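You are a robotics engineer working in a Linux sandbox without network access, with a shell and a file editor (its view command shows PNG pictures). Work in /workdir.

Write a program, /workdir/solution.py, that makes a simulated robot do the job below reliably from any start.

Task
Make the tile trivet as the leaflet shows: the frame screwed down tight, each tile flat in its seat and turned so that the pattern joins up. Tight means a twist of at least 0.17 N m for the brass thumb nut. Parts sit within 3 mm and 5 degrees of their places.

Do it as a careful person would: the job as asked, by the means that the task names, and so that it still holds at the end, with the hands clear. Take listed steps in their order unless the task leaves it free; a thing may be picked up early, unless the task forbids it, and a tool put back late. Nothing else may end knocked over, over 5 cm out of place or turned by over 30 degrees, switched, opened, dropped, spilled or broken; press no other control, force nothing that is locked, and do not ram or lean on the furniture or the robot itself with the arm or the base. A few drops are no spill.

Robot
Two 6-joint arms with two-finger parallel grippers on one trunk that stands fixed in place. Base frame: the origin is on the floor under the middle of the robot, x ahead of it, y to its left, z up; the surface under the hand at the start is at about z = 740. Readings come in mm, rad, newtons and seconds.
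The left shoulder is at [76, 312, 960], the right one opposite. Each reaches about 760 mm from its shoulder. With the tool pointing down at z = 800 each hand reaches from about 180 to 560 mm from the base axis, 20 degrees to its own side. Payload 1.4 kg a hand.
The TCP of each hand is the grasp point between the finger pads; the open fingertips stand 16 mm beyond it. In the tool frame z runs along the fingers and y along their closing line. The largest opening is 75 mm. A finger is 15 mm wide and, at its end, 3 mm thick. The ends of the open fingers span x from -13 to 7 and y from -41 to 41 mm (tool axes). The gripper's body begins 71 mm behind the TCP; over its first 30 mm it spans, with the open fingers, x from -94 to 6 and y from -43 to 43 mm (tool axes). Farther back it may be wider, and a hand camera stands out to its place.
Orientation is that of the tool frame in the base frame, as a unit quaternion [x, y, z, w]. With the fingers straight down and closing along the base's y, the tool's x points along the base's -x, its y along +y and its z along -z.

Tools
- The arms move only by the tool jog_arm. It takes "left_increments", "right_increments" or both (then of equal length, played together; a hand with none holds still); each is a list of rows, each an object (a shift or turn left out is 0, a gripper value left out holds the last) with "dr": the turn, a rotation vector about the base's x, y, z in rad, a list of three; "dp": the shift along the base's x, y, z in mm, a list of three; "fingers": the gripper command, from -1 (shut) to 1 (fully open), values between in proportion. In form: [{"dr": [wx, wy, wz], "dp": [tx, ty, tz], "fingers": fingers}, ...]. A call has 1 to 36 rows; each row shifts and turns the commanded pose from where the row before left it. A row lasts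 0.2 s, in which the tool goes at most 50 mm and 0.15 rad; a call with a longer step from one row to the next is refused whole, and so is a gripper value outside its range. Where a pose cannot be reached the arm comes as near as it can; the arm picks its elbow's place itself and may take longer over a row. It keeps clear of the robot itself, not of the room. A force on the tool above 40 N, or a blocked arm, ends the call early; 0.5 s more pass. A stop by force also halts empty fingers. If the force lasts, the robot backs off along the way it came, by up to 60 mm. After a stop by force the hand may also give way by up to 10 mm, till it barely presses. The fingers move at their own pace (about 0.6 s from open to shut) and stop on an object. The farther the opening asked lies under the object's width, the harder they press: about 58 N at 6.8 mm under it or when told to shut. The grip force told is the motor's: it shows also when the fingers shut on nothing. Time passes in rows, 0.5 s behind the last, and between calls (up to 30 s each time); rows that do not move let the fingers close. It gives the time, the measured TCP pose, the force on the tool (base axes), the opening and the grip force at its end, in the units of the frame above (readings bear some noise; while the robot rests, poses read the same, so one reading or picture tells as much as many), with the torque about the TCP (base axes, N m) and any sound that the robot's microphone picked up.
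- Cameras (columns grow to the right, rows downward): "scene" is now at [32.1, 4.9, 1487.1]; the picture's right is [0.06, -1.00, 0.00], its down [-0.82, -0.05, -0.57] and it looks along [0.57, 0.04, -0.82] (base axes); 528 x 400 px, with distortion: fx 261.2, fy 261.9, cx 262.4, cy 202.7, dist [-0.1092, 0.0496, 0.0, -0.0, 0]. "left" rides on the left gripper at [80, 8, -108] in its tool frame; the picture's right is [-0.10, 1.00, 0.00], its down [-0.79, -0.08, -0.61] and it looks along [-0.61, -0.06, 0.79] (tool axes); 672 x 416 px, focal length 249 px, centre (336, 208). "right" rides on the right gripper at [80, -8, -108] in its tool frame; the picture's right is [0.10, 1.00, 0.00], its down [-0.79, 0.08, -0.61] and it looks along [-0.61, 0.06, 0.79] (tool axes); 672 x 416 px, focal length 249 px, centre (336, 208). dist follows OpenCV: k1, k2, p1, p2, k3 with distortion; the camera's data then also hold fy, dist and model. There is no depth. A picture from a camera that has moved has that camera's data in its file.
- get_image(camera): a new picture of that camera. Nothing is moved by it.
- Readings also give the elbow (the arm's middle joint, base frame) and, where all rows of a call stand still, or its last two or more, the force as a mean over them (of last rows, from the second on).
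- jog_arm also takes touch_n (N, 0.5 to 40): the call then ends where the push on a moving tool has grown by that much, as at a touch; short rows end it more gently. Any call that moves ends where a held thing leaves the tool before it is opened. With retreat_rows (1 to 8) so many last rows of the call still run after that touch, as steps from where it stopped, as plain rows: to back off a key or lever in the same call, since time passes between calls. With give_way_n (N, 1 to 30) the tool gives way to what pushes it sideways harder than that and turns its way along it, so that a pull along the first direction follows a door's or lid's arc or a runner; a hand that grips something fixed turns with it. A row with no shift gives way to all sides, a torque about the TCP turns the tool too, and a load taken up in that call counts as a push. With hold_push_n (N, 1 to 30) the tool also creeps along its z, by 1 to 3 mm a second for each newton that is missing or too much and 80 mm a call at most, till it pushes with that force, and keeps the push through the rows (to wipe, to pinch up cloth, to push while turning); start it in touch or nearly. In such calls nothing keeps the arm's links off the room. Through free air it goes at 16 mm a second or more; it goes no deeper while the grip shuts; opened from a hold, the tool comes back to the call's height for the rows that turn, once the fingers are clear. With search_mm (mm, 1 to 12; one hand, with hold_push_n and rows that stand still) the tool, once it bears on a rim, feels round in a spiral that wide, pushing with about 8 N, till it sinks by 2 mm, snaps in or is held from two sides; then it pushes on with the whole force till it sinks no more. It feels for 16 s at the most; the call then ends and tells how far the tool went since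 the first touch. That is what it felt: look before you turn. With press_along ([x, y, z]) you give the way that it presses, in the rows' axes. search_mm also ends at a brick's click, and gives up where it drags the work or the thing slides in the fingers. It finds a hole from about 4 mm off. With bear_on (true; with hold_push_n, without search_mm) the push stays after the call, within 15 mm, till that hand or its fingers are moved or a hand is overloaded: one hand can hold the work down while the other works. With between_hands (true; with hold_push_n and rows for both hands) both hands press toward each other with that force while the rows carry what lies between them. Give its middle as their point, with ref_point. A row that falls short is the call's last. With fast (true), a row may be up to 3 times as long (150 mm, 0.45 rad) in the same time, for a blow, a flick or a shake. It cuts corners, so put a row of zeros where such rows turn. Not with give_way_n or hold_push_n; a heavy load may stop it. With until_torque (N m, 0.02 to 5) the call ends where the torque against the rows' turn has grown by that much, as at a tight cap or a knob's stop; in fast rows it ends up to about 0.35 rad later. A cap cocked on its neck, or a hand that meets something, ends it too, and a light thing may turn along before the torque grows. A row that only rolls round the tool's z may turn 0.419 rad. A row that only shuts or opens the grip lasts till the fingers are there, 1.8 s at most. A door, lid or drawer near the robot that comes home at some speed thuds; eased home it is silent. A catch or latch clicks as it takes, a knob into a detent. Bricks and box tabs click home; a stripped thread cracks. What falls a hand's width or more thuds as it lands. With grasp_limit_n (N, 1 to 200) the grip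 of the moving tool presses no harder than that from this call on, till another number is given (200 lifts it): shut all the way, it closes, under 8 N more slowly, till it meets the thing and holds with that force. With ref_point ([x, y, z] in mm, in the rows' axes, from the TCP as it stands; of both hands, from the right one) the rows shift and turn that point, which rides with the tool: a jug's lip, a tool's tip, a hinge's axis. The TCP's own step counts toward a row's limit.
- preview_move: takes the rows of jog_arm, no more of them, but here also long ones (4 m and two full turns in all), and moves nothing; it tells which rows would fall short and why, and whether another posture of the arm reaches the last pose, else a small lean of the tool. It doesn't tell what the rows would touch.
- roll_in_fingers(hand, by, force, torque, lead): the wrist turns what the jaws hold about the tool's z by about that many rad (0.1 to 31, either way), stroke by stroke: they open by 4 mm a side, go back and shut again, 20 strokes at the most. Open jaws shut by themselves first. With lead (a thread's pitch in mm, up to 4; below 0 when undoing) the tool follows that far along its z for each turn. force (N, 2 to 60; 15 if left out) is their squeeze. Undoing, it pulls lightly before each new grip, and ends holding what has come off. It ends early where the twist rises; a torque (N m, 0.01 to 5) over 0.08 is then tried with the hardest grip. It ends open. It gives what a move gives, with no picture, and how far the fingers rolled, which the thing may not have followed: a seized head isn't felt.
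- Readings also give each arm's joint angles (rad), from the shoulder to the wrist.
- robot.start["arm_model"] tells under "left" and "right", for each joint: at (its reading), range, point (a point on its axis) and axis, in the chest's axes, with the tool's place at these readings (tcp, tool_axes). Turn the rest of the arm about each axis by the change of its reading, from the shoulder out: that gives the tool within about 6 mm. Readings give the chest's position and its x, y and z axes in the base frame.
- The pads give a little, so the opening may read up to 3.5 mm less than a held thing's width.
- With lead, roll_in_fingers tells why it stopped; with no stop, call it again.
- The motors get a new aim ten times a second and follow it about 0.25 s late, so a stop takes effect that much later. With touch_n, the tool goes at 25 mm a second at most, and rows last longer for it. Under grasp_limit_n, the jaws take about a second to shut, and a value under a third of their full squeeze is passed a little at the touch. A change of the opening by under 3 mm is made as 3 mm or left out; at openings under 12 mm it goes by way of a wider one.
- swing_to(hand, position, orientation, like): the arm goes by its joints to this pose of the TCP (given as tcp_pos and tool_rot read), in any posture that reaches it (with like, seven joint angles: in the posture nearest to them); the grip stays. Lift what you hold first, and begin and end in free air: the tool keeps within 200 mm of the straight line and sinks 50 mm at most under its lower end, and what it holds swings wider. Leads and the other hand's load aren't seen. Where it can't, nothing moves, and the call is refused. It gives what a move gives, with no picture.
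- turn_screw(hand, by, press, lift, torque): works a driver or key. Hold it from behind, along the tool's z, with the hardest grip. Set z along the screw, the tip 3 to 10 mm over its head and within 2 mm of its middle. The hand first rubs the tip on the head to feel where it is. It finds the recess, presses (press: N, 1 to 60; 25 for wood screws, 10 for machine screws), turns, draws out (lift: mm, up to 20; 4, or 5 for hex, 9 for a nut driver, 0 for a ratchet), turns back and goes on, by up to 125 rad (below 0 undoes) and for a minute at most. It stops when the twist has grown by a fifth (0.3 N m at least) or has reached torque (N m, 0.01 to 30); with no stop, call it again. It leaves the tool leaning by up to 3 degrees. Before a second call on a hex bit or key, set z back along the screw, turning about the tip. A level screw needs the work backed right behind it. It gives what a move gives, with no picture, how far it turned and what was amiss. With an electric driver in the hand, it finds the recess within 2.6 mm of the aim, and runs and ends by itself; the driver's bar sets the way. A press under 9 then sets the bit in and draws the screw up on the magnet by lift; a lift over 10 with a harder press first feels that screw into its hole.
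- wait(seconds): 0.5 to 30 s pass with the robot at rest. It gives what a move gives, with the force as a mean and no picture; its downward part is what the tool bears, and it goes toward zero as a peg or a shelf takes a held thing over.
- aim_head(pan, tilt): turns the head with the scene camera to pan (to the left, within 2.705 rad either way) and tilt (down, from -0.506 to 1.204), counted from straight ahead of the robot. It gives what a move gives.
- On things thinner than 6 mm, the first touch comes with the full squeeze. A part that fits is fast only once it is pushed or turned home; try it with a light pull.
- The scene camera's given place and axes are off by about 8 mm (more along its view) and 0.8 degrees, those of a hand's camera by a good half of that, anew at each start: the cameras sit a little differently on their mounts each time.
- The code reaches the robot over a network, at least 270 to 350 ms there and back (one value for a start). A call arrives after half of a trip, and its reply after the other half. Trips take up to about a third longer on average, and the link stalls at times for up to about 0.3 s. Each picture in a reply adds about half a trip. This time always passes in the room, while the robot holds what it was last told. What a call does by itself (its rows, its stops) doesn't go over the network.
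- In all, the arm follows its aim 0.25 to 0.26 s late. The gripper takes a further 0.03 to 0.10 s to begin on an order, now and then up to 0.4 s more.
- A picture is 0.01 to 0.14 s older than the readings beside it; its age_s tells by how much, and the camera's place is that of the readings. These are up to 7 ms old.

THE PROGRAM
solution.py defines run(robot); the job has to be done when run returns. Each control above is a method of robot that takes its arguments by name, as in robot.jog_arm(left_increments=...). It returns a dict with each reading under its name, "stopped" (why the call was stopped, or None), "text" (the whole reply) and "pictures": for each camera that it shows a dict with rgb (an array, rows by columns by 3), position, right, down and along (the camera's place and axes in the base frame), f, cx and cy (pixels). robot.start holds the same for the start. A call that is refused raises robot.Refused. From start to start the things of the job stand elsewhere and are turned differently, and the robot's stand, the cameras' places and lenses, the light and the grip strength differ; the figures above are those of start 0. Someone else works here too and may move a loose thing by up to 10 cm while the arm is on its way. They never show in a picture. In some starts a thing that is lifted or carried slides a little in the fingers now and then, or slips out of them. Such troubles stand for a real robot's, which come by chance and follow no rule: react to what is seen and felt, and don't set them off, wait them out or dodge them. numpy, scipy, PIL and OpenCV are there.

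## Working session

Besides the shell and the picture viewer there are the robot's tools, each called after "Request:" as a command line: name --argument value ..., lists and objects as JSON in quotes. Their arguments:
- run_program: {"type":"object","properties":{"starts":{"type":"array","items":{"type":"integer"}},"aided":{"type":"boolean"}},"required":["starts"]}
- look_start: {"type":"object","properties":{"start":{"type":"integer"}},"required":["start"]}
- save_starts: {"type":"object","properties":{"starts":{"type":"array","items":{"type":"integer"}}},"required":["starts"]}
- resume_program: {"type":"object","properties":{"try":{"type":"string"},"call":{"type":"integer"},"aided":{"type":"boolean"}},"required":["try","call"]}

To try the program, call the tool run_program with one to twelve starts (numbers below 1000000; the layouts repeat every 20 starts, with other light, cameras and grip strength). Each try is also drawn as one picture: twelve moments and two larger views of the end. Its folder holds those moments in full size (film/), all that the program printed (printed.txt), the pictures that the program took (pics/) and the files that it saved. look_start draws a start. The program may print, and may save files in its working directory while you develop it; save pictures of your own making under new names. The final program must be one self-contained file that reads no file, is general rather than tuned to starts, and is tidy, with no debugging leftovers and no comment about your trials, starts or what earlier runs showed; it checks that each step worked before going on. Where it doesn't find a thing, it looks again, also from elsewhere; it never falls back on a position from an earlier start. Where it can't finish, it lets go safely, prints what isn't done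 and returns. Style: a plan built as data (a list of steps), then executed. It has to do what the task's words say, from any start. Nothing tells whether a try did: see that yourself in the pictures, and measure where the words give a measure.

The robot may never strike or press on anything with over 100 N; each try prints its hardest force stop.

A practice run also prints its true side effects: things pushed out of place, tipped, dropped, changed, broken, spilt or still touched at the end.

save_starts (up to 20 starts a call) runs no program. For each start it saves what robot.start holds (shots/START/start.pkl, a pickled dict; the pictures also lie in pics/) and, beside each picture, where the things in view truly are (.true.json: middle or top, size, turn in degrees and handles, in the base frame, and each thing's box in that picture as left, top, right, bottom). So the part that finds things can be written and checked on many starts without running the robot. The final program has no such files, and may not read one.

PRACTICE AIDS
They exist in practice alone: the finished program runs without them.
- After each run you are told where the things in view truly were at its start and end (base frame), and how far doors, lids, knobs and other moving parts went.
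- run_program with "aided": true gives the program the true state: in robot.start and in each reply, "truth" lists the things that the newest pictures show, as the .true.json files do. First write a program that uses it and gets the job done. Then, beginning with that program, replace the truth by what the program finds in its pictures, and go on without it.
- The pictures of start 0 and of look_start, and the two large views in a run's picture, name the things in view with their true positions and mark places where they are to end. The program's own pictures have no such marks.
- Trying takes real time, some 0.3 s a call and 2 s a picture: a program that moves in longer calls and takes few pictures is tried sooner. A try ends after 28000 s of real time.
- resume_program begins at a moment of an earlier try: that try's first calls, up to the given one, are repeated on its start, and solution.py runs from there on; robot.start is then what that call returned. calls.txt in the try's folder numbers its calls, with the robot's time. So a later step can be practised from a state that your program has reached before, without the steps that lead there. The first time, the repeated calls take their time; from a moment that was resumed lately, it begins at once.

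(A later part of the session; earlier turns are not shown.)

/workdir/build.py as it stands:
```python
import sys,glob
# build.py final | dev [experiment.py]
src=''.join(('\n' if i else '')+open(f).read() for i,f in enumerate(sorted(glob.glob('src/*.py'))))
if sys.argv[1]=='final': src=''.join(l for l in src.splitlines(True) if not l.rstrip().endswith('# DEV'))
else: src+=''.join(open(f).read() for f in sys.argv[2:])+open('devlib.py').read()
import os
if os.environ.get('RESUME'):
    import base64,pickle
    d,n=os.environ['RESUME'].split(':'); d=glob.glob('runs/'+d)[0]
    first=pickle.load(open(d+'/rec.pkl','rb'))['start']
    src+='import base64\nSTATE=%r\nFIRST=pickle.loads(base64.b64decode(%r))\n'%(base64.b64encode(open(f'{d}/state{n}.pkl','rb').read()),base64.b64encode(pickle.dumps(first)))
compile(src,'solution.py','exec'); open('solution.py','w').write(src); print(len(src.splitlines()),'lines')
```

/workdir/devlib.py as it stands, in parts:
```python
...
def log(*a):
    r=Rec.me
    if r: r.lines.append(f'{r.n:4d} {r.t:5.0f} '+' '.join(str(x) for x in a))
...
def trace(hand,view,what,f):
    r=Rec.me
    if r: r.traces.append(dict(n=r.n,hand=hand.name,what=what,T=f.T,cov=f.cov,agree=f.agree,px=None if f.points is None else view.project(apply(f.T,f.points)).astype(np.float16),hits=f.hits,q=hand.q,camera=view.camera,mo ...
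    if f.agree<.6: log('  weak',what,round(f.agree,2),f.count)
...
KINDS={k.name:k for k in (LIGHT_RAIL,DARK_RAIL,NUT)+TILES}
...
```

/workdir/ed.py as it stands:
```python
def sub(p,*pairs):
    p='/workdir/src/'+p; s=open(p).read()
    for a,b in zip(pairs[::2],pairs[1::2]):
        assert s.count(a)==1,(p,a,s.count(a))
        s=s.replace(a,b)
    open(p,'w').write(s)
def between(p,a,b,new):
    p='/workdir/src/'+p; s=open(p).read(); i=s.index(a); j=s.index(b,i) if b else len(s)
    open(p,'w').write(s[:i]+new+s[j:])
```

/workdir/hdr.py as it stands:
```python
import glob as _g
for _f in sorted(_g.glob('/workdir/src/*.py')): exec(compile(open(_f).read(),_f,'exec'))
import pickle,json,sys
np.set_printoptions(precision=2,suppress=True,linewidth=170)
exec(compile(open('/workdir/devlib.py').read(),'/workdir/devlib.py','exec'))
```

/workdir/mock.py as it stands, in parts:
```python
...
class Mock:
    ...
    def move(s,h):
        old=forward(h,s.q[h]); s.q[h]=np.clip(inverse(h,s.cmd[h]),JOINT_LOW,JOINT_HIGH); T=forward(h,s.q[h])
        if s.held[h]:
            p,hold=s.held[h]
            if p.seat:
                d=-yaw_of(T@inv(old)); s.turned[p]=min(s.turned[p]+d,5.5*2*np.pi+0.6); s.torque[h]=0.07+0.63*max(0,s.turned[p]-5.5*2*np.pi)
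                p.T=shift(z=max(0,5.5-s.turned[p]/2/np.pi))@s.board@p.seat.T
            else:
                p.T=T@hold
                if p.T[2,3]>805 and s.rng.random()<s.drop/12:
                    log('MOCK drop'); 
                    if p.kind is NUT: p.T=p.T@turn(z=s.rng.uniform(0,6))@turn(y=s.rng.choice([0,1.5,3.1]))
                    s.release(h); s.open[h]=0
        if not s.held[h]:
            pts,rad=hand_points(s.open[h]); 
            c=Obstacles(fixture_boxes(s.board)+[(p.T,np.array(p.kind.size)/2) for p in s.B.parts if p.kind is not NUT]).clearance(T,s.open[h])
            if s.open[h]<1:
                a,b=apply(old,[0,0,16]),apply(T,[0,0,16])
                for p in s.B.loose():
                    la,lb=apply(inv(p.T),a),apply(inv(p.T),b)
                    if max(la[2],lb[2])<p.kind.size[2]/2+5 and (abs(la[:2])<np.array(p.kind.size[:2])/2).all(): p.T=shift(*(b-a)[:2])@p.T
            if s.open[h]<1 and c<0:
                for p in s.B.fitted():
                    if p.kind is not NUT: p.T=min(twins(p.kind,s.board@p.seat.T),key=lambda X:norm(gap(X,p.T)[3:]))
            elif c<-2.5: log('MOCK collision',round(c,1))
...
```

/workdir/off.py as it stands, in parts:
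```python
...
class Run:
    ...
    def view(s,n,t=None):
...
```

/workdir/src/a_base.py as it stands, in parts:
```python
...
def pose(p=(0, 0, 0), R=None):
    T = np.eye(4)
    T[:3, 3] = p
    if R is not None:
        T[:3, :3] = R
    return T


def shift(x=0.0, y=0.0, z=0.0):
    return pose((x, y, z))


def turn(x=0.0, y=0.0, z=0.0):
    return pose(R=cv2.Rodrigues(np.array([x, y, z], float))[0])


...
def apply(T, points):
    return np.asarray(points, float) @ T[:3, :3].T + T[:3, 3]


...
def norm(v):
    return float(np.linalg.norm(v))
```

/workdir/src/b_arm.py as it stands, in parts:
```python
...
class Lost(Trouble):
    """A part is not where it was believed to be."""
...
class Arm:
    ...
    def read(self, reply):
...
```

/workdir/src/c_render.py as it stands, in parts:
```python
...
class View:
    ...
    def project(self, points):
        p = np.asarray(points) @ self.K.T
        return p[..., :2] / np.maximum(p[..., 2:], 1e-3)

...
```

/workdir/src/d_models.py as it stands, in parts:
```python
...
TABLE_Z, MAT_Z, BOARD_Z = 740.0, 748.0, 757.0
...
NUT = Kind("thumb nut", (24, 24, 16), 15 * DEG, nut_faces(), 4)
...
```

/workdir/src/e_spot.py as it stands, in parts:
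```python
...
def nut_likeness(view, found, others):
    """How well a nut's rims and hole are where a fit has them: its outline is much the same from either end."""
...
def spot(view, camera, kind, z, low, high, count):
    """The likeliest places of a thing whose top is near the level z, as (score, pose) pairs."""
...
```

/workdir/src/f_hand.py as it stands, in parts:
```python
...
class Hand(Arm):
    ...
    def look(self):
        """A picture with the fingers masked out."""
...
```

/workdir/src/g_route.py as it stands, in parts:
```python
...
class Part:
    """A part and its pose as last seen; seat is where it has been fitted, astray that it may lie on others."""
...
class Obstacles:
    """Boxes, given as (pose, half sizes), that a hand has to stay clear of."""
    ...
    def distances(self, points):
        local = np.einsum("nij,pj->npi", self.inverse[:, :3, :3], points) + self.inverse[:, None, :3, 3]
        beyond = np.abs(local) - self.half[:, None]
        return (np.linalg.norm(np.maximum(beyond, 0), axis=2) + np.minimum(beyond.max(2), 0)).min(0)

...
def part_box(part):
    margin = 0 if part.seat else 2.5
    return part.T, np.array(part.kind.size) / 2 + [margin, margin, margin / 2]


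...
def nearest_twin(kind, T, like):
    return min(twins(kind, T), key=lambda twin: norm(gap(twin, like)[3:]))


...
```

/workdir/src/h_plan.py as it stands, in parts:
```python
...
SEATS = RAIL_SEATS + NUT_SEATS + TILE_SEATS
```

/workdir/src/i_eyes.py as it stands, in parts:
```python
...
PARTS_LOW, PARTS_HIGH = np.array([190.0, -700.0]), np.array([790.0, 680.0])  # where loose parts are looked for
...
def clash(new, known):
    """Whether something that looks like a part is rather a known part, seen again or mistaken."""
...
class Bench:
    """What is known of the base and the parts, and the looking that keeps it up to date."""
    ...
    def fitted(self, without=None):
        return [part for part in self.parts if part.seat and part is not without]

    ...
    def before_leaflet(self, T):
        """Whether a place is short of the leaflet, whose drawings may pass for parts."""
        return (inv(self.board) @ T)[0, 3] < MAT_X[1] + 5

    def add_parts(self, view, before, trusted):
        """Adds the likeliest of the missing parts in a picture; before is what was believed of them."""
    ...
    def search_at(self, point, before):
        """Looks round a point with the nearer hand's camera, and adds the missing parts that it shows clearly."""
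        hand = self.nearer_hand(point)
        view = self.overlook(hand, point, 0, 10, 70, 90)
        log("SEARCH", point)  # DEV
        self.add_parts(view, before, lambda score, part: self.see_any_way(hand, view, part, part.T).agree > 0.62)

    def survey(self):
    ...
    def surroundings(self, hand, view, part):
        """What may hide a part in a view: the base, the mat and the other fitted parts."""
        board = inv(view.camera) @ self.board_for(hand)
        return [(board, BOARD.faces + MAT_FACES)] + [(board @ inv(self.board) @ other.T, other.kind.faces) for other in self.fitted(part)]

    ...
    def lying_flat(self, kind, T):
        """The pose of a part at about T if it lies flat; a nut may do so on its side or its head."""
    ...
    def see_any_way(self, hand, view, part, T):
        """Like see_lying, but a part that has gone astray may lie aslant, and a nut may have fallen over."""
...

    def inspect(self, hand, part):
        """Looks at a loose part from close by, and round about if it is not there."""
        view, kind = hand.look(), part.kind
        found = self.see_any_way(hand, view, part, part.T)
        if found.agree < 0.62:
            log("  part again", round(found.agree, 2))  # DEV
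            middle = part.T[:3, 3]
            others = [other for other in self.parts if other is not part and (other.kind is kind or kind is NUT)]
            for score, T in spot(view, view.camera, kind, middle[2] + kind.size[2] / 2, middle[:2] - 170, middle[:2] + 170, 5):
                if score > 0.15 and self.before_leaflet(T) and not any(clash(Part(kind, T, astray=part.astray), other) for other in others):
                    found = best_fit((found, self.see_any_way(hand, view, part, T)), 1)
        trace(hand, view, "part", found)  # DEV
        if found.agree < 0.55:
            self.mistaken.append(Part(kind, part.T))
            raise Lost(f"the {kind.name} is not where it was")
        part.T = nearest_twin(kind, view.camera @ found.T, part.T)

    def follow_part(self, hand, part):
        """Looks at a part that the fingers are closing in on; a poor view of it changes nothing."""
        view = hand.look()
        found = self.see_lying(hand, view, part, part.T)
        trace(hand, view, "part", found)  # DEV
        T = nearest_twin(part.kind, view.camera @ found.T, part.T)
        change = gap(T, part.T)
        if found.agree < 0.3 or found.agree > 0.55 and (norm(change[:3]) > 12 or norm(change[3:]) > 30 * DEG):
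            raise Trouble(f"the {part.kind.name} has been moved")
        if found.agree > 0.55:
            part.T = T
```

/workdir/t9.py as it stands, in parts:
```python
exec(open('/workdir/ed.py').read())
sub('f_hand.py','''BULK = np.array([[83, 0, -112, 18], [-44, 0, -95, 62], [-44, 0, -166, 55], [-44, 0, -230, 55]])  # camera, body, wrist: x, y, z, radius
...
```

```bash
cd /workdir && sed -i "s/log('MOCK drop'); /log('MOCK drop',p.kind.name,p.T[:3,3]); /" mock.py && awk '$1>=672' mock/11/log.txt | cut -c1-170 | grep -v "found \(middle\|edge\|corner\)\|odd" | head -70; echo =====;  awk '$1>=630' mock/9/log.txt | cut -c1-170 | grep -v "found \(middle\|edge\|corner\)\|odd" | head -70
```

```text
 672  1454   held anew 1.0 None [-0.0 0.0 0.0 | 0.0 0.0 -0.0]
 672  1454   hold off [-0.1 0.0 0.1 | 0.1 0.4 -0.1] 21.007194412498023
 672  1454 INSERT near right nut drop 0 slant 0.0
 672  1454 MOCK drop
 674  1462   held free 0.38 0.23 [0.8 -3.7 1.2 | -0.1 -0.1 0.0]
 674  1462   weak held 0.38 56
 674  1462 TROUBLE put on the near right nut : the thumb nut is not to be seen in the fingers 
 677  1467 DROPPED thumb nut [ 436.1 -119.4  807.9]
 682  1479   board moved [-0.0 0.0 -0.0 | 0.0 -0.0 -0.0] 0.96
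 684  1485 SEARCH (np.float64(441.8148710309569), np.float64(-116.03868407957869), 757.0)
 684  1485   found thumb nut 0.27 [306.3 302.9 748. ] 0 
 684  1485 TAKE corner tile left lean12 side0 az75 tip[-4.4  0.  -1.5] to [290. 120.] cost3.1
 687  1496   with left lean12 side0 az71 tip[-4.4  0.  -1.5] to [290. 120.] cost3.1 [316.7 334.9 746.0 | -0.0 -0.0 71.0] 
 689  1499   tip off [0.0 0.0 2.0 | -0.0 -0.0 0.0]
 691  1502   tip off [0.0 -0.0 0.0 | -0.0 0.0 -0.0]
 692  1504   closed 49.03890528599095 0
 694  1507   held anew 1.0 None [-0.0 0.0 0.0 | -0.0 0.0 -0.0]
 694  1507   hold off [-0.0 0.0 0.0 | -0.0 0.0 -0.0] 49.03890528599095
 700  1523 TAKE thumb nut left lean24 side0 az0 tip[-2.8  0.  -2.5] final cost3.5
 702  1529   part again 0.0
 702  1529   weak part 0.47 115
 702  1529 TROUBLE put on the near right nut : the thumb nut is not where it was 
 710  1544   board moved [-0.0 0.0 -0.0 | 0.0 -0.0 -0.0] 0.96
 712  1548 SEARCH (np.float64(306.2994750130571), np.float64(302.8865906840772), 757.0)
 712  1548   found thumb nut 0.34 [418.6  82.9 776. ] 0 
 712  1548 TAKE thumb nut left lean24 side0 az-30 tip[-2.8  0.  -2.5] final cost3.9
 714  1553 TAKE thumb nut left lean127 side0 az75 tip[6.3 0.  1.6] rough to [290.   0.] cost8.6
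 716  1560 TAKE thumb nut right lean127 side0 az26 tip[6.3 0.  1.6] rough to [290.   0.] cost8.4
 719  1572 TAKE thumb nut right lean-37 side0 az128 tip[-6.3  0.   1.6] rough to [330. -60.] cost9.3
 721  1578 TROUBLE put on the near right nut : the thumb nut keeps being somewhere else 
 727  1593   board moved [-0.0 0.0 0.0 | 0.0 -0.0 -0.0] 0.96
 729  1600 SEARCH [532.8 -25.  757. ]
 729  1600   found thumb nut 0.49 [587.1  37.3 791.9] 0 
 729  1600 TAKE thumb nut left lean40 side0 az-75 tip[-0.7  0.  -2.5] final cost4.6
 732  1612   part again 0.48
 732  1612   pressing 2.8 [('right', 40, [0.37, 0.95, 1.24, 0.26, -0.0, 0.0])]
 735  1624   part again 0.42
 735  1624   pressing 3.0 [('left', 40, [-0.4, 1.02, 1.14, 0.29, -0.0, 0.0])]
 738  1636   pressing 1.4 [('left', 40, [-0.39, 0.92, 1.28, 0.24, -0.0, 0.0])]
 738  1636 DRAG thumb nut [605.2 75.4 788.2 | 25.1 -79.4 30.8] [-30.  52.   0.] 
 740  1641   tip off [-0.0 0.0 -1.0 | 0.0 0.0 -0.0]
 741  1645   slid [-30.0 52.0 -0.0 | 0.0 0.0 -0.0] [-30.  52.] [0, 0, 0]
 744  1650   part again 0.41
 744  1650   dragged to [617.9 -105.2 777.2 | 0.1 -0.3 30.0] 
 744  1650 TAKE thumb nut right lean33 side0 az15 tip[-1.6  0.  -2.5] to [ 330. -180.] cost3.7
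 747  1661   with right lean33 side0 az15 tip[-1.6  0.  -2.5] to [ 330. -180.] cost3.7 [623.1 -116.2 776.7 | 0.0 0.0 30.0] 
 749  1665   tip off [-0.9 -0.2 2.7 | -0.0 0.0 0.0]
 751  1668   tip off [0.6 0.2 -0.2 | 0.0 0.0 -0.0]
 752  1669   closed 20.812032969271858 0
 754  1672   held anew 1.0 None [10.4 -0.2 9.8 | 0.4 2.5 -0.2]
 754  1672   hold off [10.8 -0.2 9.3 | 0.4 2.5 -0.2] 20.812032969271858
 757  1682   held free 0.2 0.0 [-6.8 3.1 -3.6 | -0.1 -0.0 0.1]
 757  1682   weak held 0.2 82
 757  1682 TROUBLE put on the near right nut : the thumb nut is not to be seen in the fingers 
 762  1693 ASIDE thumb nut [ 326.  -181.8  774.8]
 769  1710   board moved [-0.0 0.0 -0.0 | 0.0 -0.0 -0.0] 0.96
 771  1717 SEARCH [532.8 -25.  757. ]
 771  1717   found thumb nut 0.49 [587.1  37.3 791.9] 0 
 771  1717 TAKE thumb nut left lean40 side0 az-75 tip[-0.7  0.  -2.5] final cost4.6
 774  1728   part again 0.45
 774  1728   pressing 2.8 [('right', 40, [0.37, 0.95, 1.24, 0.26, -0.0, 0.0])]
 777  1741   part again 0.41
 777  1741   pressing 3.0 [('left', 40, [-0.43, 1.0, 1.16, 0.29, -0.0, 0.0])]
 780  1753   pressing 3.3 [('left', 40, [-0.4, 1.04, 1.1, 0.3, -0.0, 0.0])]
 780  1753 DRAG thumb nut [625.4 62.7 775.3 | -68.2 60.3 81.7] [-30.  52.   0.] 
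 782  1759   tip off [-0.0 0.0 -1.0 | 0.0 0.0 -0.0]
 783  1763   slid [-30.0 52.0 -0.0 | 0.0 0.0 -0.0] [-30.  52.] [0, 0, 0]
 786  1768   dragged to [619.7 73.0 762.1 | -62.9 64.0 74.1] 
 786  1768 TAKE thumb nut left lean-1 side90 az-3 tip[-5.  -0.1 -0. ] rough to [330. 180.] cost5.0
 788  1772   with left lean40 side0 az-30 tip[-0.7  0.  -2.5] to [330. 180.] cost4.3 [622.8 66.1 776.6 | 0.0 -0.2 90.0] 
=====
 630  1325   seated [-0.0 -0.0 -0.0 | -0.0 -0.0 0.0] height -0.0 1.0 
 632  1329   felt 0.45 0.38 [0, 0, 0] 20.895575964569076
 633  1330   turned -18 height -0.0
 636  1336 CHECKPOINT tighten the far right nut 110
 636  1336 TAKE thumb nut right lean24 side0 az-30 tip[-2.8  0.  -2.5] final cost3.2
 638  1342   pressing 4.6 [('right', 33, [-0.43, 0.93, 1.37, 0.26, -0.0, 0.0])]
 640  1345   pressing 4.4 [('right', 33, [-0.43, 0.96, 1.32, 0.29, -0.0, 0.0])]
 640  1345 DRAG thumb nut [567.7 -534.1 748.1 | 0.0 0.0 0.0] [-52.  30.   0.] 
 642  1350   tip off [-0.0 0.0 -1.0 | 0.0 0.0 -0.0]
 643  1355   slid [-52.0 30.0 -0.0 | 0.0 0.0 -0.0] [-52.  30.] [0, 0, 0]
 646  1360   dragged to [515.6 -504.1 748.2 | 0.0 0.0 -0.0] 
 646  1360 TAKE thumb nut right lean12 side0 az-30 tip[-4.4  0.  -2.5] to [ 330. -300.] cost3.0
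 648  1365   with right lean12 side0 az-30 tip[-4.4  0.  -2.5] to [ 330. -300.] cost3.0 [518.2 -505.3 745.0 | -0.0 0.0 -0.0] 
 650  1368   tip off [0.9 -0.4 0.5 | -0.7 -0.9 0.0]
 650  1368 MOCK collision -2.8
 650  1368 MOCK collision -4.0
 650  1368 MOCK collision -4.0
 650  1368 MOCK collision -4.0
 650  1368 MOCK collision -4.0
 652  1372   tip off [-0.2 0.1 -0.0 | 0.7 0.9 0.0]
 652  1372 MOCK collision -4.0
 653  1373   closed 20.83674287939663 0
 655  1376   held anew 1.0 None [0.9 0.2 -0.6 | 0.0 -0.1 -0.0]
 655  1376   hold off [0.7 0.2 -0.6 | 0.1 -1.2 -0.0] 20.83674287939663
 661  1392 TAKE thumb nut right lean12 side0 az-0 tip[-4.4  0.  -2.5] final cost3.0
 663  1396   with right lean12 side0 az0 tip[-4.4  0.  -2.5] final cost3.0 [328.9 -300.1 748.2 | -0.0 0.0 0.0] 
 665  1399   tip off [0.0 0.0 2.0 | -0.0 0.0 -0.0]
 667  1402   tip off [-0.1 -0.0 0.2 | -0.0 -0.0 0.0]
 668  1404   closed 20.80867457049912 0
 670  1407   held anew 1.0 None [-0.0 0.0 0.0 | -0.0 0.0 0.0]
 670  1407   hold off [-0.1 0.0 0.2 | -0.0 0.0 0.0] 20.80867457049912
 670  1407 INSERT near left nut drop 0 slant 0.0
 672  1415   at [0.0 -0.0 18.3 | 0.0 -0.0 -0.0] hold [1.0 0.0 14.7] 1.03
 672  1415      miss [ 4.4 -0.4 -3.5 -0.1 -0.6  0. ]
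 674  1417   at [0.9 -0.1 12.0 | 0.0 0.1 -0.0] hold [1.0 0.0 14.7] 1.03
 674  1417      miss [ 0.1  0.   0.  -0.  -0.2  0. ]
 676  1419   at [-2.2 0.2 3.6 | 0.1 1.1 -0.0] hold [1.0 0.0 14.7] 1.03
 677  1420   at [-2.2 0.2 3.7 | 0.1 1.1 -0.0] hold [1.0 0.0 14.7] 1.03
 681  1426   seated [-0.0 0.0 5.6 | -0.0 -0.0 -0.0] height 5.6 1.0 
 681  1426 CHECKPOINT put on the near left nut 124
 681  1426 TIGHTEN near left nut left 100 -100 lean 12
 684  1439   seated [0.0 0.1 5.4 | -0.0 -0.0 -0.0] height 5.4 1.0 
 686  1442   seated [-0.0 -0.0 5.5 | -0.0 -0.0 -0.0] height 5.5 1.0 
 688  1445   felt 0.07 -0.03 [0, 0, 0] 20.610902385037882
 690  1453   turned -200 height 5.5
 693  1462   seated [-0.0 -0.0 5.0 | -0.0 -0.0 -0.0] height 5.0 1.0 
 695  1466   felt 0.07 0.0 [0, 0, 0] 20.942547642620184
 697  1474   turned -200 height 5.0
 700  1483   seated [0.0 0.1 4.4 | -0.0 -0.0 -0.0] height 4.4 1.0 
 702  1487   felt 0.07 0.0 [0, 0, 0] 20.94334120060239
 704  1495   turned -200 height 4.4
 707  1504   seated [-0.0 -0.0 3.9 | -0.0 -0.0 -0.0] height 3.9 1.0 
 709  1508   felt 0.07 0.0 [0, 0, 0] 20.94323817845804
 711  1516   turned -200 height 3.9
 714  1525   seated [-0.0 0.0 3.3 | -0.0 -0.0 -0.0] height 3.3 1.0 
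 716  1529   felt 0.07 0.0 [0, 0, 0] 20.943643581456104
 718  1537   turned -200 height 3.3
 721  1546   seated [0.0 0.0 2.7 | -0.0 -0.0 -0.0] height 2.7 1.0 
 723  1549   felt 0.07 0.0 [0, 0, 0] 20.94338461554731
 725  1557   turned -200 height 2.7
 728  1567   seated [-0.0 0.0 2.2 | -0.0 -0.0 -0.0] height 2.2 1.0 
 730  1570   felt 0.07 0.0 [0, 0, 0] 20.9437312842623
 732  1578   turned -200 height 2.2
 735  1588   seated [-0.0 -0.0 1.7 | -0.0 -0.0 -0.0] height 1.7 1.0 
 737  1591   felt 0.07 0.0 [0, 0, 0] 20.943477679223584
 739  1599   turned -200 height 1.7
 742  1609   seated [-0.0 0.0 1.1 | -0.0 -0.0 -0.0] height 1.1 1.0 
 744  1612   felt 0.07 0.0 [0, 0, 0] 20.943179374256346
 746  1620   turned -200 height 1.1
 749  1630   seated [0.0 0.0 0.5 | -0.0 -0.0 -0.0] height 0.5 1.0 
```

```bash
cd /workdir && cat nutset.py | head -50; sed -n 1,60p src/d_models.py | head -5; grep -n "^def \|^class " src/c_render.py; cat > cand.py <<'EOF'
exec(open('/workdir/off.py').read())
import random
out=[]
for name in sys.argv[1].split(','):
    r=Run(name); random.seed(1)
    states=sorted(glob.glob(r.d+'/state*.pkl'),key=lambda f:int(f.split('state')[-1][:-4]))
    ts=[t for t in r.traces if t['what'] in('board','part') and t['camera'][2,3]>905 and t['n'] in r.F]
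    for t in random.sample(ts,min(len(ts),int(sys.argv[2]))):
        f=[s for s in states if int(s.split('state')[-1][:-4])<=t['n']]
        if len(f)<3: continue
        st=pickle.load(open(f[-1],'rb')); seats={s.name:s for s in SEATS}
        B=Bench.__new__(Bench); B.board=st['board']; B.parts=[Part(KINDS[k],T,seats.get(s)) for k,T,s,*_ in st['parts']]
        class H: board=None
        v=r.view(t['n'],t)
        for score,T in spot(v,v.camera,NUT,MAT_Z+14,PARTS_LOW,PARTS_HIGH,5):
            if score<0.15: continue
            flat=B.lying_flat(NUT,T); eye=v.camera[:3,3]
            flat[:2,3]+=(T[:2,3]-eye[:2])*(T[2,3]-flat[2,3])/(eye[2]-MAT_Z-14)
            p=Part(NUT,flat)
            if any(clash(p,o) for o in B.fitted()): continue
            fo=B.see_any_way(H,v,p,flat); lk=nut_likeness(v,fo,B.surroundings(H,v,p))
            c=v.project(fo.T[:3,3]); crop=cv2.getRectSubPix(np.uint8(v.rgb),(64,64),(float(c[0]),float(c[1])))
            out.append((name,t['n'],score,fo.agree,lk,norm(fo.T[:3,3]),crop))
pickle.dump(out,open(sys.argv[3],'wb')); print(len(out))
EOF
export OMP_NUM_THREADS=1 OPENBLAS_NUM_THREADS=1; (timeout 500 python3 cand.py 025_start4,025_start11,025_start0 14 /tmp/c1.pkl & timeout 500 python3 cand.py 025_start17,025_start19,025_start5 14 /tmp/c2.pkl; wait)
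```

```text
exec(open('off.py').read())
import re
# dataset: (name, n, view, believed T, bench, true axis)
def bench(r):
    st=pickle.load(open(sorted(glob.glob(r.d+'/state*.pkl'),key=lambda f:int(f.split('state')[-1][:-4]))[2],'rb'))
    B=Bench.__new__(Bench); B.board=st['board']; B.parts=[]; return B
class H: board=None
def axis(yaw,tilt): return (turn(z=yaw*DEG)@turn(y=-tilt*DEG))[:3,2]
items=[]
for name in('031_start11','031_start31'):
    r=Run(name); B=bench(r)
    for t in r.traces:
        if t['what']=='nut':
            n=t['n']; items.append((name,n,r.view(n,t),t['camera']@t['T'],B,'A' if n<40 else 'B' if 54<n<68 else 'up'))
r=Run('025_start11'); B=bench(r)
for n,c in((441,'A'),(696,'B'),(722,'inv'),(724,'inv'),(817,'inv'),(829,'inv'),(841,'inv'),(466,'up'),(487,'up'),(792,'up')):
    t=r.at(n)['part']; items.append((r.d[-11:],n,r.view(n,t),t['camera']@t['T'],B,c))
for s in (0,4,5,14,17,19):
    r=Run(f'025_start{s}'); B=bench(r)
    ns=[int(l.split()[0]) for l in open(r.d+'/log.txt') if 'TAKE thumb' in l][:6]
    for n in ns:
        t=next((t for t in r.traces if t['n']>n and t['what']=='part'),None)
        items.append((r.d[-11:],t['n'],r.view(t['n'],t),t['camera']@t['T'],B,'up'))
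out=[]
t0=time.time()
for name,n,v,T,B,c in items:
    part=Part(NUT,T); fits=[]
    for az,ang in [(0,0),(0,np.pi)]+[(a,SIDE_REST) for a in np.arange(16)*np.pi/8]:
        start=B.resting(NUT,pose(T[:3,3])@turn(z=az)@turn(y=-ang))
        mm,deg=((3,8,8),(8,1,.1)) if on_side(start) else ((8,8,2.5),(.1,.1,.1))
        fits.append(B.see_part(H,v,part,start,mm,deg,shifted=True))
    out.append((name,n,v,c,fits))
print(len(out),time.time()-t0)
pickle.dump([(a,b,vars(v),c,[(f.T,f.agree) for f in fs]) for a,b,v,c,fs in out],open('nutset.pkl','wb'))

# ---------------------------------------------------------------- what the things look like (mm)

PLYWOOD, RIB, STEEL = (222, 200, 150), (200, 195, 190), (185, 185, 195)
PINE, WALNUT, BRASS, RUBBER = (215, 170, 110), (118, 74, 64), (140, 100, 25), (35, 32, 32)
8:class Face:
15:def hull_faces(points, colour, side_shade=0.55, top=None, texture=None):
34:def box(xs, ys, zs, colour, **look):
38:def circle(x, y, z, radius, count=16):
43:def lathe(x, y, profile, colour, count=16, **look):
47:def placed(T, faces):
54:class View:
82:def rescaled(K, factor):
86:def make_view(picture):
96:def clip_near(points, near=12.0):
108:def render(view, bodies, fine, background):
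158:def convex_mask(corners, u, v):
173:def opponent(rgb, blur):
177:def profiles(image, centres, normals, reach):
185:def edge_samples(drawn, spacing):
206:def look_up(image, pixels):
212:def match_profiles(drawn, seen, centres, normals, outline, reach, half=3):
237:class Edges:
246:def find_edges(view, T, faces, others, reach, fine, background, spacing, lowest):
266:def edge_jacobian(view, points, normals, origin):
275:class Fit:
290:def solve_edges(view, edges, T, expected, prior, reach):
310:def extent(view, T, faces, margin):
318:def loose_prior(mm, degrees):
322:def fit(view, T, faces, prior, passes, others=(), fixed_to_it=(), background=MAT, expected=None, lowest=-np.inf):
343:def features(rgb, clear):
351:def correlate(image, template):
356:def search(view, T, faces, reach, scale, spins=(0,), background=MAT):
86
138
```

```bash
cd /workdir && cat > /tmp/sh.py <<'EOF'
import pickle,numpy as np,cv2
o=pickle.load(open('/tmp/c1.pkl','rb'))+pickle.load(open('/tmp/c2.pkl','rb'))
o=[x for x in o if x[3]>0.45]
o.sort(key=lambda x:-x[4]); print(len(o))
cols=16; tiles=[]
for name,n,s,a,l,d,c in o[:176]:
    c=cv2.resize(c,(96,96))[...,::-1].copy()
    cv2.putText(c,f'{s:.2f} {a:.2f}',(1,11),0,.42,(0,0,255),1); cv2.putText(c,f'{l:.2f} {d:.0f}',(1,93),0,.42,(255,0,0),1); tiles.append(c)
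while len(tiles)%cols: tiles.append(tiles[0]*0)
cv2.imwrite('/workdir/v/o.png',np.vstack([np.hstack(tiles[i:i+cols]) for i in range(0,len(tiles),cols)]))
EOF
python3 /tmp/sh.py
```

```text
115
```

View /workdir/v/o.png

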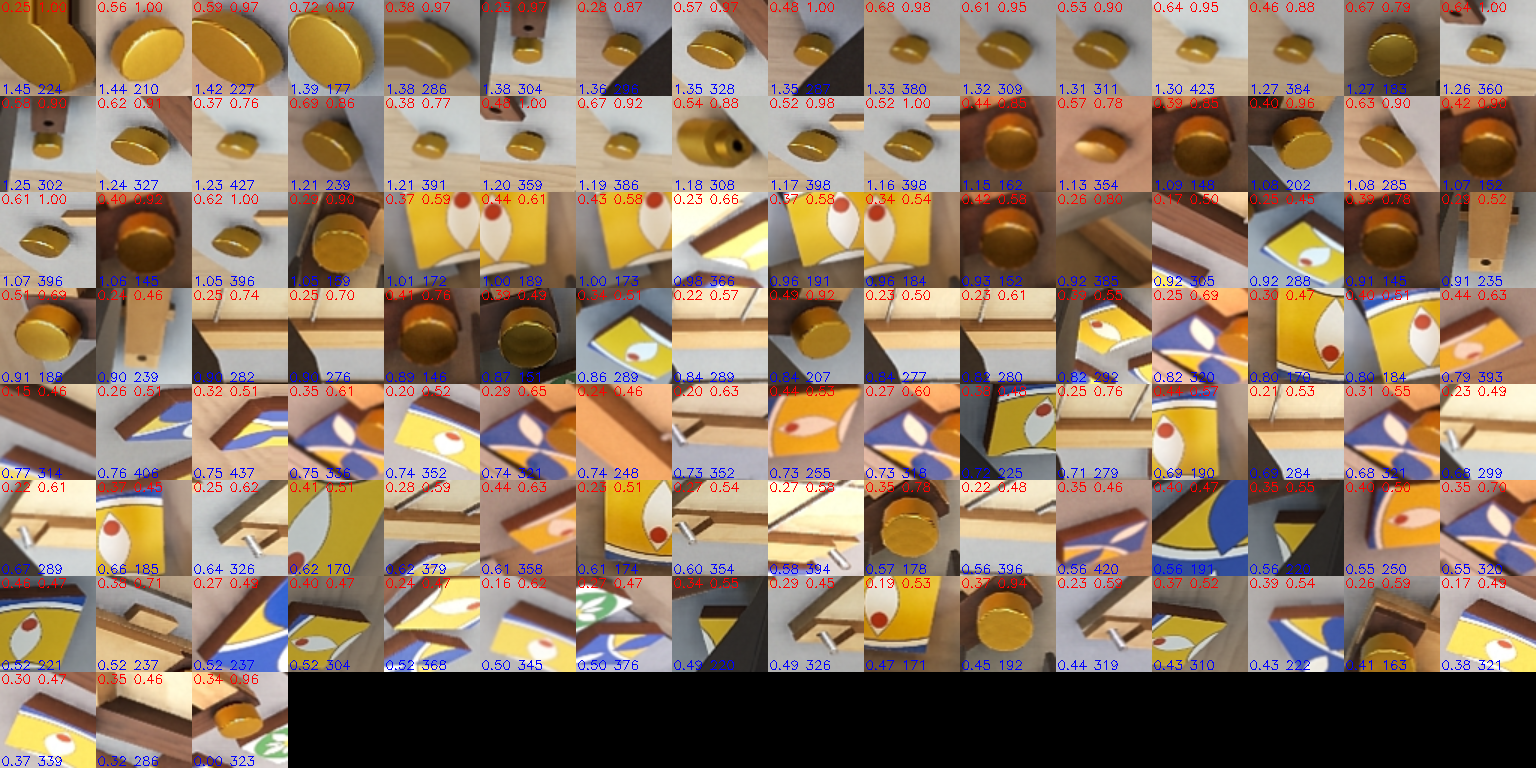

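```bash
cd /workdir && cat > /tmp/p2.py <<'EOF'
exec(open('/workdir/ed.py').read())
between('i_eyes.py','    def inspect(self, hand, part):','    def follow_part(self, hand, part):','''    def credit(self, hand, view, part, found):
        """How surely a fit shows a loose part: a nut's outline fits many things, and it may be another's."""
        seen = Part(part.kind, view.camera @ found.T, astray=part.astray)
        if any(clash(seen, other) for other in self.parts if other is not part and (other.seat or other.kind is part.kind)):
            return 0.0
        if part.kind is NUT:
            return min(found.agree, (found.agree + nut_likeness(view, found, self.surroundings(hand, view, part))) / 2 - 0.25)
        return found.agree

    def inspect(self, hand, part):
        """Looks at a loose part from close by, and round about if it is not there."""
        view, kind, middle = hand.look(), part.kind, part.T[:3, 3]
        credit = functools.partial(self.credit, hand, view, part)
        found = self.see_any_way(hand, view, part, part.T)
        if credit(found) < 0.62:
            log("  part again", round(found.agree, 2), round(credit(found), 2))  # DEV
            spots = spot(view, view.camera, kind, middle[2] + kind.size[2] / 2, middle[:2] - 170, middle[:2] + 170, 5)
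            others = [self.see_any_way(hand, view, part, T) for score, T in spots if score > 0.15 and self.before_leaflet(T)]
            found = max([found] + [other for other in others if credit(other) > max(0.62, credit(found) + 0.04)], key=credit)
        trace(hand, view, "part", found)  # DEV
        if credit(found) < 0.53:
            self.mistaken.append(Part(kind, part.T))
            raise Lost(f"the {kind.name} is not where it was")
        part.T = nearest_twin(kind, view.camera @ found.T, part.T)

''')
sub('i_eyes.py','''        self.add_parts(view, before, lambda score, part: self.see_any_way(hand, view, part, part.T).agree > 0.62)
''','''
        def confirmed(score, part):
            found = self.see_any_way(hand, view, part, part.T)
            part.T = view.camera @ found.T
            return self.credit(hand, view, part, found) > 0.64

        self.add_parts(view, before, confirmed)
''')
EOF
python3 /tmp/p2.py && python3 build.py dev && cat > /tmp/t.py <<'EOF'
exec(open('/workdir/nutset.py').read().split("out=[]")[0])
res=[]
for name,n,v,T,B,c in items:
    p=Part(NUT,B.lying_flat(NUT,pose(T[:3,3]))); f=B.see_any_way(H,v,p,p.T); res.append((round(B.credit(H,v,p,f),2),round(f.agree,2),name,n,c))
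for r in sorted(res)[:16]: print(r)
EOF
export OMP_NUM_THREADS=1 OPENBLAS_NUM_THREADS=1; python3 /tmp/t.py
```

```text
2447 lines
(np.float64(0.5), 0.85, '025_start17', 1052, 'up')
(np.float64(0.59), 0.93, '025_start19', 544, 'up')
(np.float64(0.65), 0.8, '025_start17', 1094, 'up')
(0.71, 0.91, '025_start17', 653, 'up')
(np.float64(0.72), 0.84, '031_start31', 45, 'up')
(np.float64(0.72), 0.86, '/025_start4', 317, 'up')
(np.float64(0.73), 0.9, '031_start31', 55, 'B')
(np.float64(0.74), 0.81, '031_start11', 65, 'B')
(0.74, 0.99, '025_start17', 651, 'up')
(np.float64(0.75), 0.86, '031_start31', 67, 'B')
(np.float64(0.75), 0.88, '025_start11', 722, 'inv')
(np.float64(0.75), 0.88, '031_start31', 69, 'up')
(np.float64(0.76), 0.77, '031_start31', 57, 'B')
(np.float64(0.76), 0.77, '031_start31', 59, 'B')
(np.float64(0.76), 0.86, '031_start11', 39, 'A')
(np.float64(0.78), 0.88, '031_start31', 49, 'up')
```

```bash
cd /workdir && cat > /tmp/p3.py <<'EOF'
exec(open('/workdir/ed.py').read())
sub('i_eyes.py','''            return min(found.agree, (found.agree + nut_likeness(view, found, self.surroundings(hand, view, part))) / 2 - 0.25)
''','''            likeness = nut_likeness(view, found, self.surroundings(hand, view, part))
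            return float(np.clip((found.agree + likeness) / 2 - 0.25, found.agree - 0.22, found.agree))
''')
EOF
python3 /tmp/p3.py && python3 build.py dev && python3 - <<'EOF'
import re
s=open('/workdir/mock.py').read()
s=s.replace("if p.kind is NUT: p.T=p.T@turn(z=s.rng.uniform(0,6))@turn(y=s.rng.choice([0,1.5,3.1]))",
"""if p.kind is NUT:
                        p.T=p.T@turn(z=s.rng.uniform(0,6))@turn(y=s.rng.choice([0,1.5,3.1]))
                        while True:
                            c=shift(*s.rng.normal(0,50,2))@p.T; low=shift(z=775-c[2,3])@c
                            if Obstacles([part_box(o) for o in s.B.parts if o is not p]).distances(apply(shift(z=-15)@low,[[0,0,0]]))[0]>14 and c[0,3]>260: p.T=c; break""")
open('/workdir/mock.py','w').write(s)
EOF
export OMP_NUM_THREADS=1 OPENBLAS_NUM_THREADS=1 && (python3 mock.py 11 0.2 > /tmp/m11.txt 2>&1 & python3 mock.py 9 0.2 > /tmp/m9.txt 2>&1; wait); tail -n 12 /tmp/m11.txt /tmp/m9.txt | cut -c1-200
```

```text
2448 lines
==> /tmp/m11.txt <==
Could not put on the near rail: the light rail is not to be seen in the fingers.
Could not put on the far right nut: the thumb nut is not to be seen in the fingers.
Could not put on the near left nut: the thumb nut is not to be seen in the fingers.
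Could not put on the near right nut: the thumb nut is not to be seen in the fingers.
Could not lay the far tile: the edge tile is not to be seen in the fingers.
Could not lay the right tile: the edge tile is not to be seen in the fingers.
Could not lay the far left tile: the corner tile is not to be seen in the fingers.
The trivet is made.
calls 1237 time 2704.199999999887 cpu 218
11 seated 17 tight 4

==> /tmp/m9.txt <==
Could not put on the far left nut: the thumb nut is not to be seen in the fingers.
Could not put on the far right nut: the thumb nut is not to be seen in the fingers.
Could not put on the near left nut: the thumb nut is not to be seen in the fingers.
Could not put on the near right nut: no hand can take the thumb nut.
Could not put on the near right nut: no hand can take the thumb nut.
Could not put on the near right nut: no hand can take the thumb nut.
Could not put on the near right nut: no hand can take the thumb nut.
Could not put on the near right nut: the thumb nut is not where it was.
Could not put on the near right nut: no thumb nut is to be seen.
Not done: put on the near right nut; tighten the near right nut; lay the middle tile; lay the far tile; lay the left tile; lay the right tile; lay the near tile; lay the far left tile; lay the far rig
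calls 1001 time 2221.8000000001307 cpu 253
9 seated 7 tight 3
```

```bash
cd /workdir && grep -n "MOCK drop" mock/9/log.txt; n=$(grep -n "CHECKPOINT tighten the near left" mock/9/log.txt | cut -d: -f1); tail -n +$n mock/9/log.txt | cut -c1-170 | grep -v "found \(middle\|edge\|corner\)\|odd" | head -90; grep "found thumb" mock/9/log.txt | head -20
```

```text
62:  74   162 MOCK drop light rail [ 547.5 -338.   811.5]
92:  93   202 MOCK drop light rail [ 618.6 -109.2  816.8]
205: 218   422 MOCK drop thumb nut [ 649.5 -218.1  823.8]
340: 460   930 MOCK drop thumb nut [ 382.8 -414.5  823.4]
445: 638  1328 MOCK drop thumb nut [515.6 -69.8 813.4]
 764  1658 CHECKPOINT tighten the near left nut 120
 764  1658   pressing 8.5 [('right', 46, [0.16, 1.28, 0.9, 0.16, 0.06, 1.52])]
 767  1671   pressing 7.5 [('right', 46, [0.16, 1.32, 0.82, 0.2, 0.06, 1.52])]
 767  1671 DRAG thumb nut [743.6 -130.6 756.1 | 142.8 -109.6 -0.0] [-58.  -15.5   0. ] 
 769  1676   tip off [-0.0 -0.0 -1.0 | -0.0 0.0 0.0]
 770  1680   slid [-58.0 -15.5 -0.0 | -0.0 0.0 0.0] [-58.  -15.5] [0, 0, 0]
 773  1685   dragged to [688.6 -143.2 756.0 | 148.8 -101.3 0.0] 
 773  1685   pressing 2.1 [('right', 40, [0.16, 1.14, 1.13, 0.18, 0.05, 1.51])]
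 775  1689   pressing 2.3 [('right', 40, [0.17, 1.19, 1.01, 0.25, 0.05, 1.51])]
 775  1689 DRAG thumb nut [700.2 -138.2 756.0 | 145.2 -106.4 -0.0] [-42.4 -42.4   0. ] 
 777  1694   tip off [-0.0 -0.0 -1.0 | -0.0 0.0 0.0]
 778  1698   slid [-42.4 -42.4 -0.0 | -0.0 0.0 0.0] [-42.4 -42.4] [0, 0, 0]
 781  1703   dragged to [669.1 -175.6 756.2 | -150.5 98.8 0.0] 
 781  1703   pressing 1.8 [('right', 40, [0.11, 1.03, 1.34, 0.08, 0.06, 1.5])]
 783  1707   pressing 1.8 [('right', 40, [0.12, 1.08, 1.24, 0.12, 0.05, 1.51])]
 783  1707 DRAG thumb nut [680.6 -170.6 756.0 | -147.6 103.0 0.0] [-52. -30.   0.] 
 785  1712   tip off [-0.0 -0.0 -1.0 | -0.0 0.0 0.0]
 786  1716   slid [-52.0 -30.0 -0.0 | -0.0 0.0 -0.0] [-52. -30.] [0, 0, 0]
 789  1721   dragged to [640.5 -195.8 755.6 | 153.2 -94.5 -0.0] 
 789  1721   pressing 1.6 [('right', 40, [0.18, 0.98, 1.31, 0.16, -0.0, 0.0])]
 791  1727   pressing 1.5 [('right', 40, [0.18, 1.04, 1.18, 0.22, -0.0, 0.0])]
 791  1727 DRAG thumb nut [655.0 -189.9 756.1 | 155.7 -90.4 0.0] [-58.  -15.5   0. ] 
 793  1732   tip off [-0.0 -0.0 -1.0 | -0.0 0.0 -0.0]
 794  1736   slid [-58.0 -15.5 -0.0 | -0.0 0.0 -0.0] [-58.  -15.5] [0, 0, 0]
 797  1741   dragged to [611.4 -199.5 756.1 | 160.0 -82.5 -0.0] 
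 797  1741   pressing 1.2 [('right', 33, [0.18, 0.95, 1.3, 0.31, -0.0, 0.0])]
 799  1746   pressing 1.3 [('right', 33, [0.19, 1.01, 1.17, 0.38, -0.0, 0.0])]
 799  1746 DRAG thumb nut [626.3 -193.4 756.1 | -160.9 80.8 0.0] [-58.  -15.5   0. ] 
 801  1751   tip off [-0.0 -0.0 -1.0 | -0.0 0.0 -0.0]
 802  1755   slid [-58.0 -15.5 -0.0 | -0.0 0.0 -0.0] [-58.  -15.5] [0, 0, 0]
 805  1760   dragged to [583.4 -202.9 755.9 | 156.0 -89.8 0.0] 
 805  1760 TROUBLE put on the near right nut : no hand can take the thumb nut 
 813  1776   board moved [-0.0 -0.1 -0.0 | 0.0 0.0 0.0] 0.98
 813  1776   found thumb nut 0.78 [ 574.5 -199.5  756. ] 0 
 813  1776 TAKE thumb nut right lean24 side0 az60 tip[-2.8  0.  -2.5] final cost3.3
 815  1782   pressing 1.0 [('right', 24, [0.18, 0.97, 1.2, 0.55, -0.0, 0.0])]
 817  1787   pressing 1.1 [('right', 24, [0.17, 1.03, 1.1, 0.6, -0.0, 0.0])]
 817  1787 DRAG thumb nut [595.9 -206.6 756.1 | 2.7 -180.0 0.0] [-60.   0.   0.] 
 819  1792   tip off [-0.0 -0.0 -1.0 | -0.0 0.0 0.0]
 820  1796   slid [-60.0 -0.0 -0.0 | -0.0 0.0 0.0] [-60.   0.] [0, 0, 0]
 823  1801   dragged to [548.6 -210.3 756.0 | 6.6 -179.9 0.0] 
 823  1801   pressing 0.8 [('right', 24, [0.18, 0.83, 1.47, 0.42, -0.0, 0.0])]
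 825  1805   pressing 0.8 [('right', 24, [0.17, 0.88, 1.39, 0.46, -0.0, 0.0])]
 825  1805 DRAG thumb nut [561.2 -214.0 756.1 | -3.2 -180.0 0.0] [-58.  -15.5   0. ] 
 827  1810   tip off [-0.0 -0.0 -1.0 | -0.0 0.0 0.0]
 828  1814   slid [-58.0 -15.5 -0.0 | -0.0 0.0 0.0] [-58.  -15.5] [0, 0, 0]
 831  1819   dragged to [516.0 -233.2 756.0 | 6.1 179.9 -0.0] 
 831  1819   pressing 0.8 [('right', 24, [0.15, 0.71, 1.69, 0.32, -0.0, 0.0])]
 833  1822   pressing 0.8 [('right', 24, [0.13, 0.75, 1.62, 0.35, -0.0, 0.0])]
 833  1822 DRAG thumb nut [528.5 -237.1 756.2 | -15.3 -179.3 0.0] [-42.4  42.4   0. ] 
 835  1827   tip off [-0.0 -0.0 -1.0 | -0.0 0.0 0.0]
 836  1831   slid [-42.4 42.4 -0.0 | -0.0 0.0 0.0] [-42.4  42.4] [0, 0, 0]
 839  1836   dragged to [498.7 -198.6 756.1 | 23.9 178.4 -0.0] 
 839  1836   pressing 0.8 [('right', 24, [0.23, 0.68, 1.75, 0.29, -0.0, 0.0])]
 841  1840   pressing 0.8 [('right', 24, [0.21, 0.72, 1.68, 0.32, -0.0, 0.0])]
 841  1840 DRAG thumb nut [511.4 -201.9 756.0 | -31.8 -177.2 0.0] [-58.  -15.5   0. ] 
 843  1845   tip off [-0.0 -0.0 -1.0 | -0.0 0.0 -0.0]
 844  1849   slid [-58.0 -15.5 -0.0 | -0.0 0.0 -0.0] [-58.  -15.5] [0, 0, 0]
 847  1854   dragged to [466.1 -220.9 756.0 | 36.7 176.2 -0.0] 
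 847  1854   pressing 0.8 [('right', 24, [0.19, 0.57, 1.94, 0.21, -0.0, 0.0])]
 849  1858   pressing 0.8 [('right', 24, [0.18, 0.61, 1.88, 0.23, -0.0, 0.0])]
 849  1858 DRAG thumb nut [478.7 -224.5 756.1 | -34.1 -176.7 0.0] [-58.  -15.5   0. ] 
 851  1863   tip off [-0.0 -0.0 -1.0 | -0.0 0.0 0.0]
 852  1867   slid [-58.0 -15.5 -0.0 | -0.0 0.0 -0.0] [-58.  -15.5] [0, 0, 0]
 855  1872   dragged to [433.4 -243.7 756.0 | 40.8 175.3 -0.0] 
 855  1872 TROUBLE put on the near right nut : no hand can take the thumb nut 
 863  1888   board moved [-0.0 -0.1 -0.0 | 0.0 0.0 0.0] 0.98
 863  1888   found thumb nut 0.79 [ 428.9 -241.4  756. ] 0 
 863  1888 TAKE thumb nut right lean12 side0 az15 tip[-4.4  0.  -2.5] final cost3.0
 865  1893   pressing 0.8 [('right', 24, [0.15, 0.47, 2.12, 0.13, -0.0, 0.0])]
 867  1897   pressing 0.8 [('right', 24, [0.14, 0.49, 2.09, 0.15, -0.0, 0.0])]
 867  1897 DRAG thumb nut [440.1 -245.5 756.2 | -138.9 114.5 0.0] [-58.  -15.5   0. ] 
 869  1902   tip off [-0.0 -0.0 -1.0 | -0.0 0.0 -0.0]
 870  1906   slid [-58.0 -15.5 -0.0 | -0.0 0.0 -0.0] [-58.  -15.5] [0, 0, 0]
 873  1912   dragged to [389.3 -262.7 755.8 | -132.0 122.4 -0.0] 
 873  1912   pressing 0.8 [('right', 24, [0.11, 0.34, 2.33, 0.05, -0.0, 0.0])]
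 875  1915   pressing 0.8 [('right', 24, [0.11, 0.36, 2.3, 0.07, -0.0, 0.0])]
 875  1915 DRAG thumb nut [396.6 -264.5 755.7 | 135.9 -118.1 0.0] [-60.   0.   0.] 
 877  1920   tip off [-0.0 -0.0 -1.0 | -0.0 0.0 0.0]
 878  1924   slid [-60.0 -0.0 -0.0 | -0.0 0.0 -0.0] [-60.   0.] [0, 0, 0]
 881  1929   dragged to [344.0 -266.4 755.6 | -141.3 111.5 -0.0] 
 881  1929   pressing 0.8 [('right', 24, [0.12, 0.21, 2.52, -0.01, -0.0, 0.0])]
 883  1933   pressing 0.8 [('right', 24, [0.11, 0.23, 2.49, 0.0, -0.0, 0.0])]
 883  1933 DRAG thumb nut [351.3 -268.3 755.7 | 135.2 -118.8 -0.0] [-60.   0.   0.] 
 885  1938   tip off [-0.0 -0.0 -1.0 | -0.0 0.0 0.0]
 886  1942   slid [-60.0 -0.0 -0.0 | -0.0 0.0 0.0] [-60.   0.] [0, 0, 0]
 889  1947   dragged to [298.7 -270.1 755.6 | -131.1 123.3 -0.0] 
 889  1947   pressing 0.8 [('right', 24, [0.12, 0.06, 2.7, -0.04, -0.0, 0.0])]
 891  1950   pressing 0.8 [('right', 24, [0.11, 0.08, 2.68, -0.04, -0.0, 0.0])]
 891  1950 DRAG thumb nut [305.9 -271.9 755.7 | -129.8 124.7 0.0] [-60.   0.   0.] 
  40    85   found thumb nut 0.69 [ 662.3 -367.   756. ] 0 
  40    85   found thumb nut 0.61 [ 330.5 -419.3  748. ] 0 
  40    85   found thumb nut 0.59 [ 336.5 -564.5  748. ] 0 
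  40    85   found thumb nut 0.58 [ 562.4 -530.3  748. ] 0 
  84   186   found thumb nut 0.68 [ 662.3 -367.   756. ] 0 
  84   186   found thumb nut 0.61 [ 330.5 -419.3  748. ] 0 
  84   186   found thumb nut 0.59 [ 336.5 -564.5  748. ] 0 
  84   186   found thumb nut 0.57 [ 562.4 -530.3  748. ] 0 
 103   226   found thumb nut 0.68 [ 662.3 -367.   756. ] 0 
 103   226   found thumb nut 0.61 [ 330.5 -419.3  748. ] 0 
 103   226   found thumb nut 0.59 [ 562.4 -530.3  748. ] 0 
 103   226   found thumb nut 0.59 [ 336.5 -564.5  748. ] 0 
 229   450   found thumb nut 0.7 [ 662.3 -367.   756. ] 0 
 229   450   found thumb nut 0.61 [ 330.5 -419.3  748. ] 0 
 229   450   found thumb nut 0.58 [ 562.4 -530.3  748. ] 0 
 238   481   found thumb nut 0.55 [ 738.5 -135.7  756.4] 0 
 470   955   found thumb nut 0.62 [ 330.5 -381.   748. ] 0 
 470   955   found thumb nut 0.59 [ 562.4 -530.3  748. ] 0 
 472   961   found thumb nut 0.55 [ 738.8 -132.3  756. ] 0 
 648  1354   found thumb nut 0.64 [494.9 -61.2 765. ] 0 astray
```

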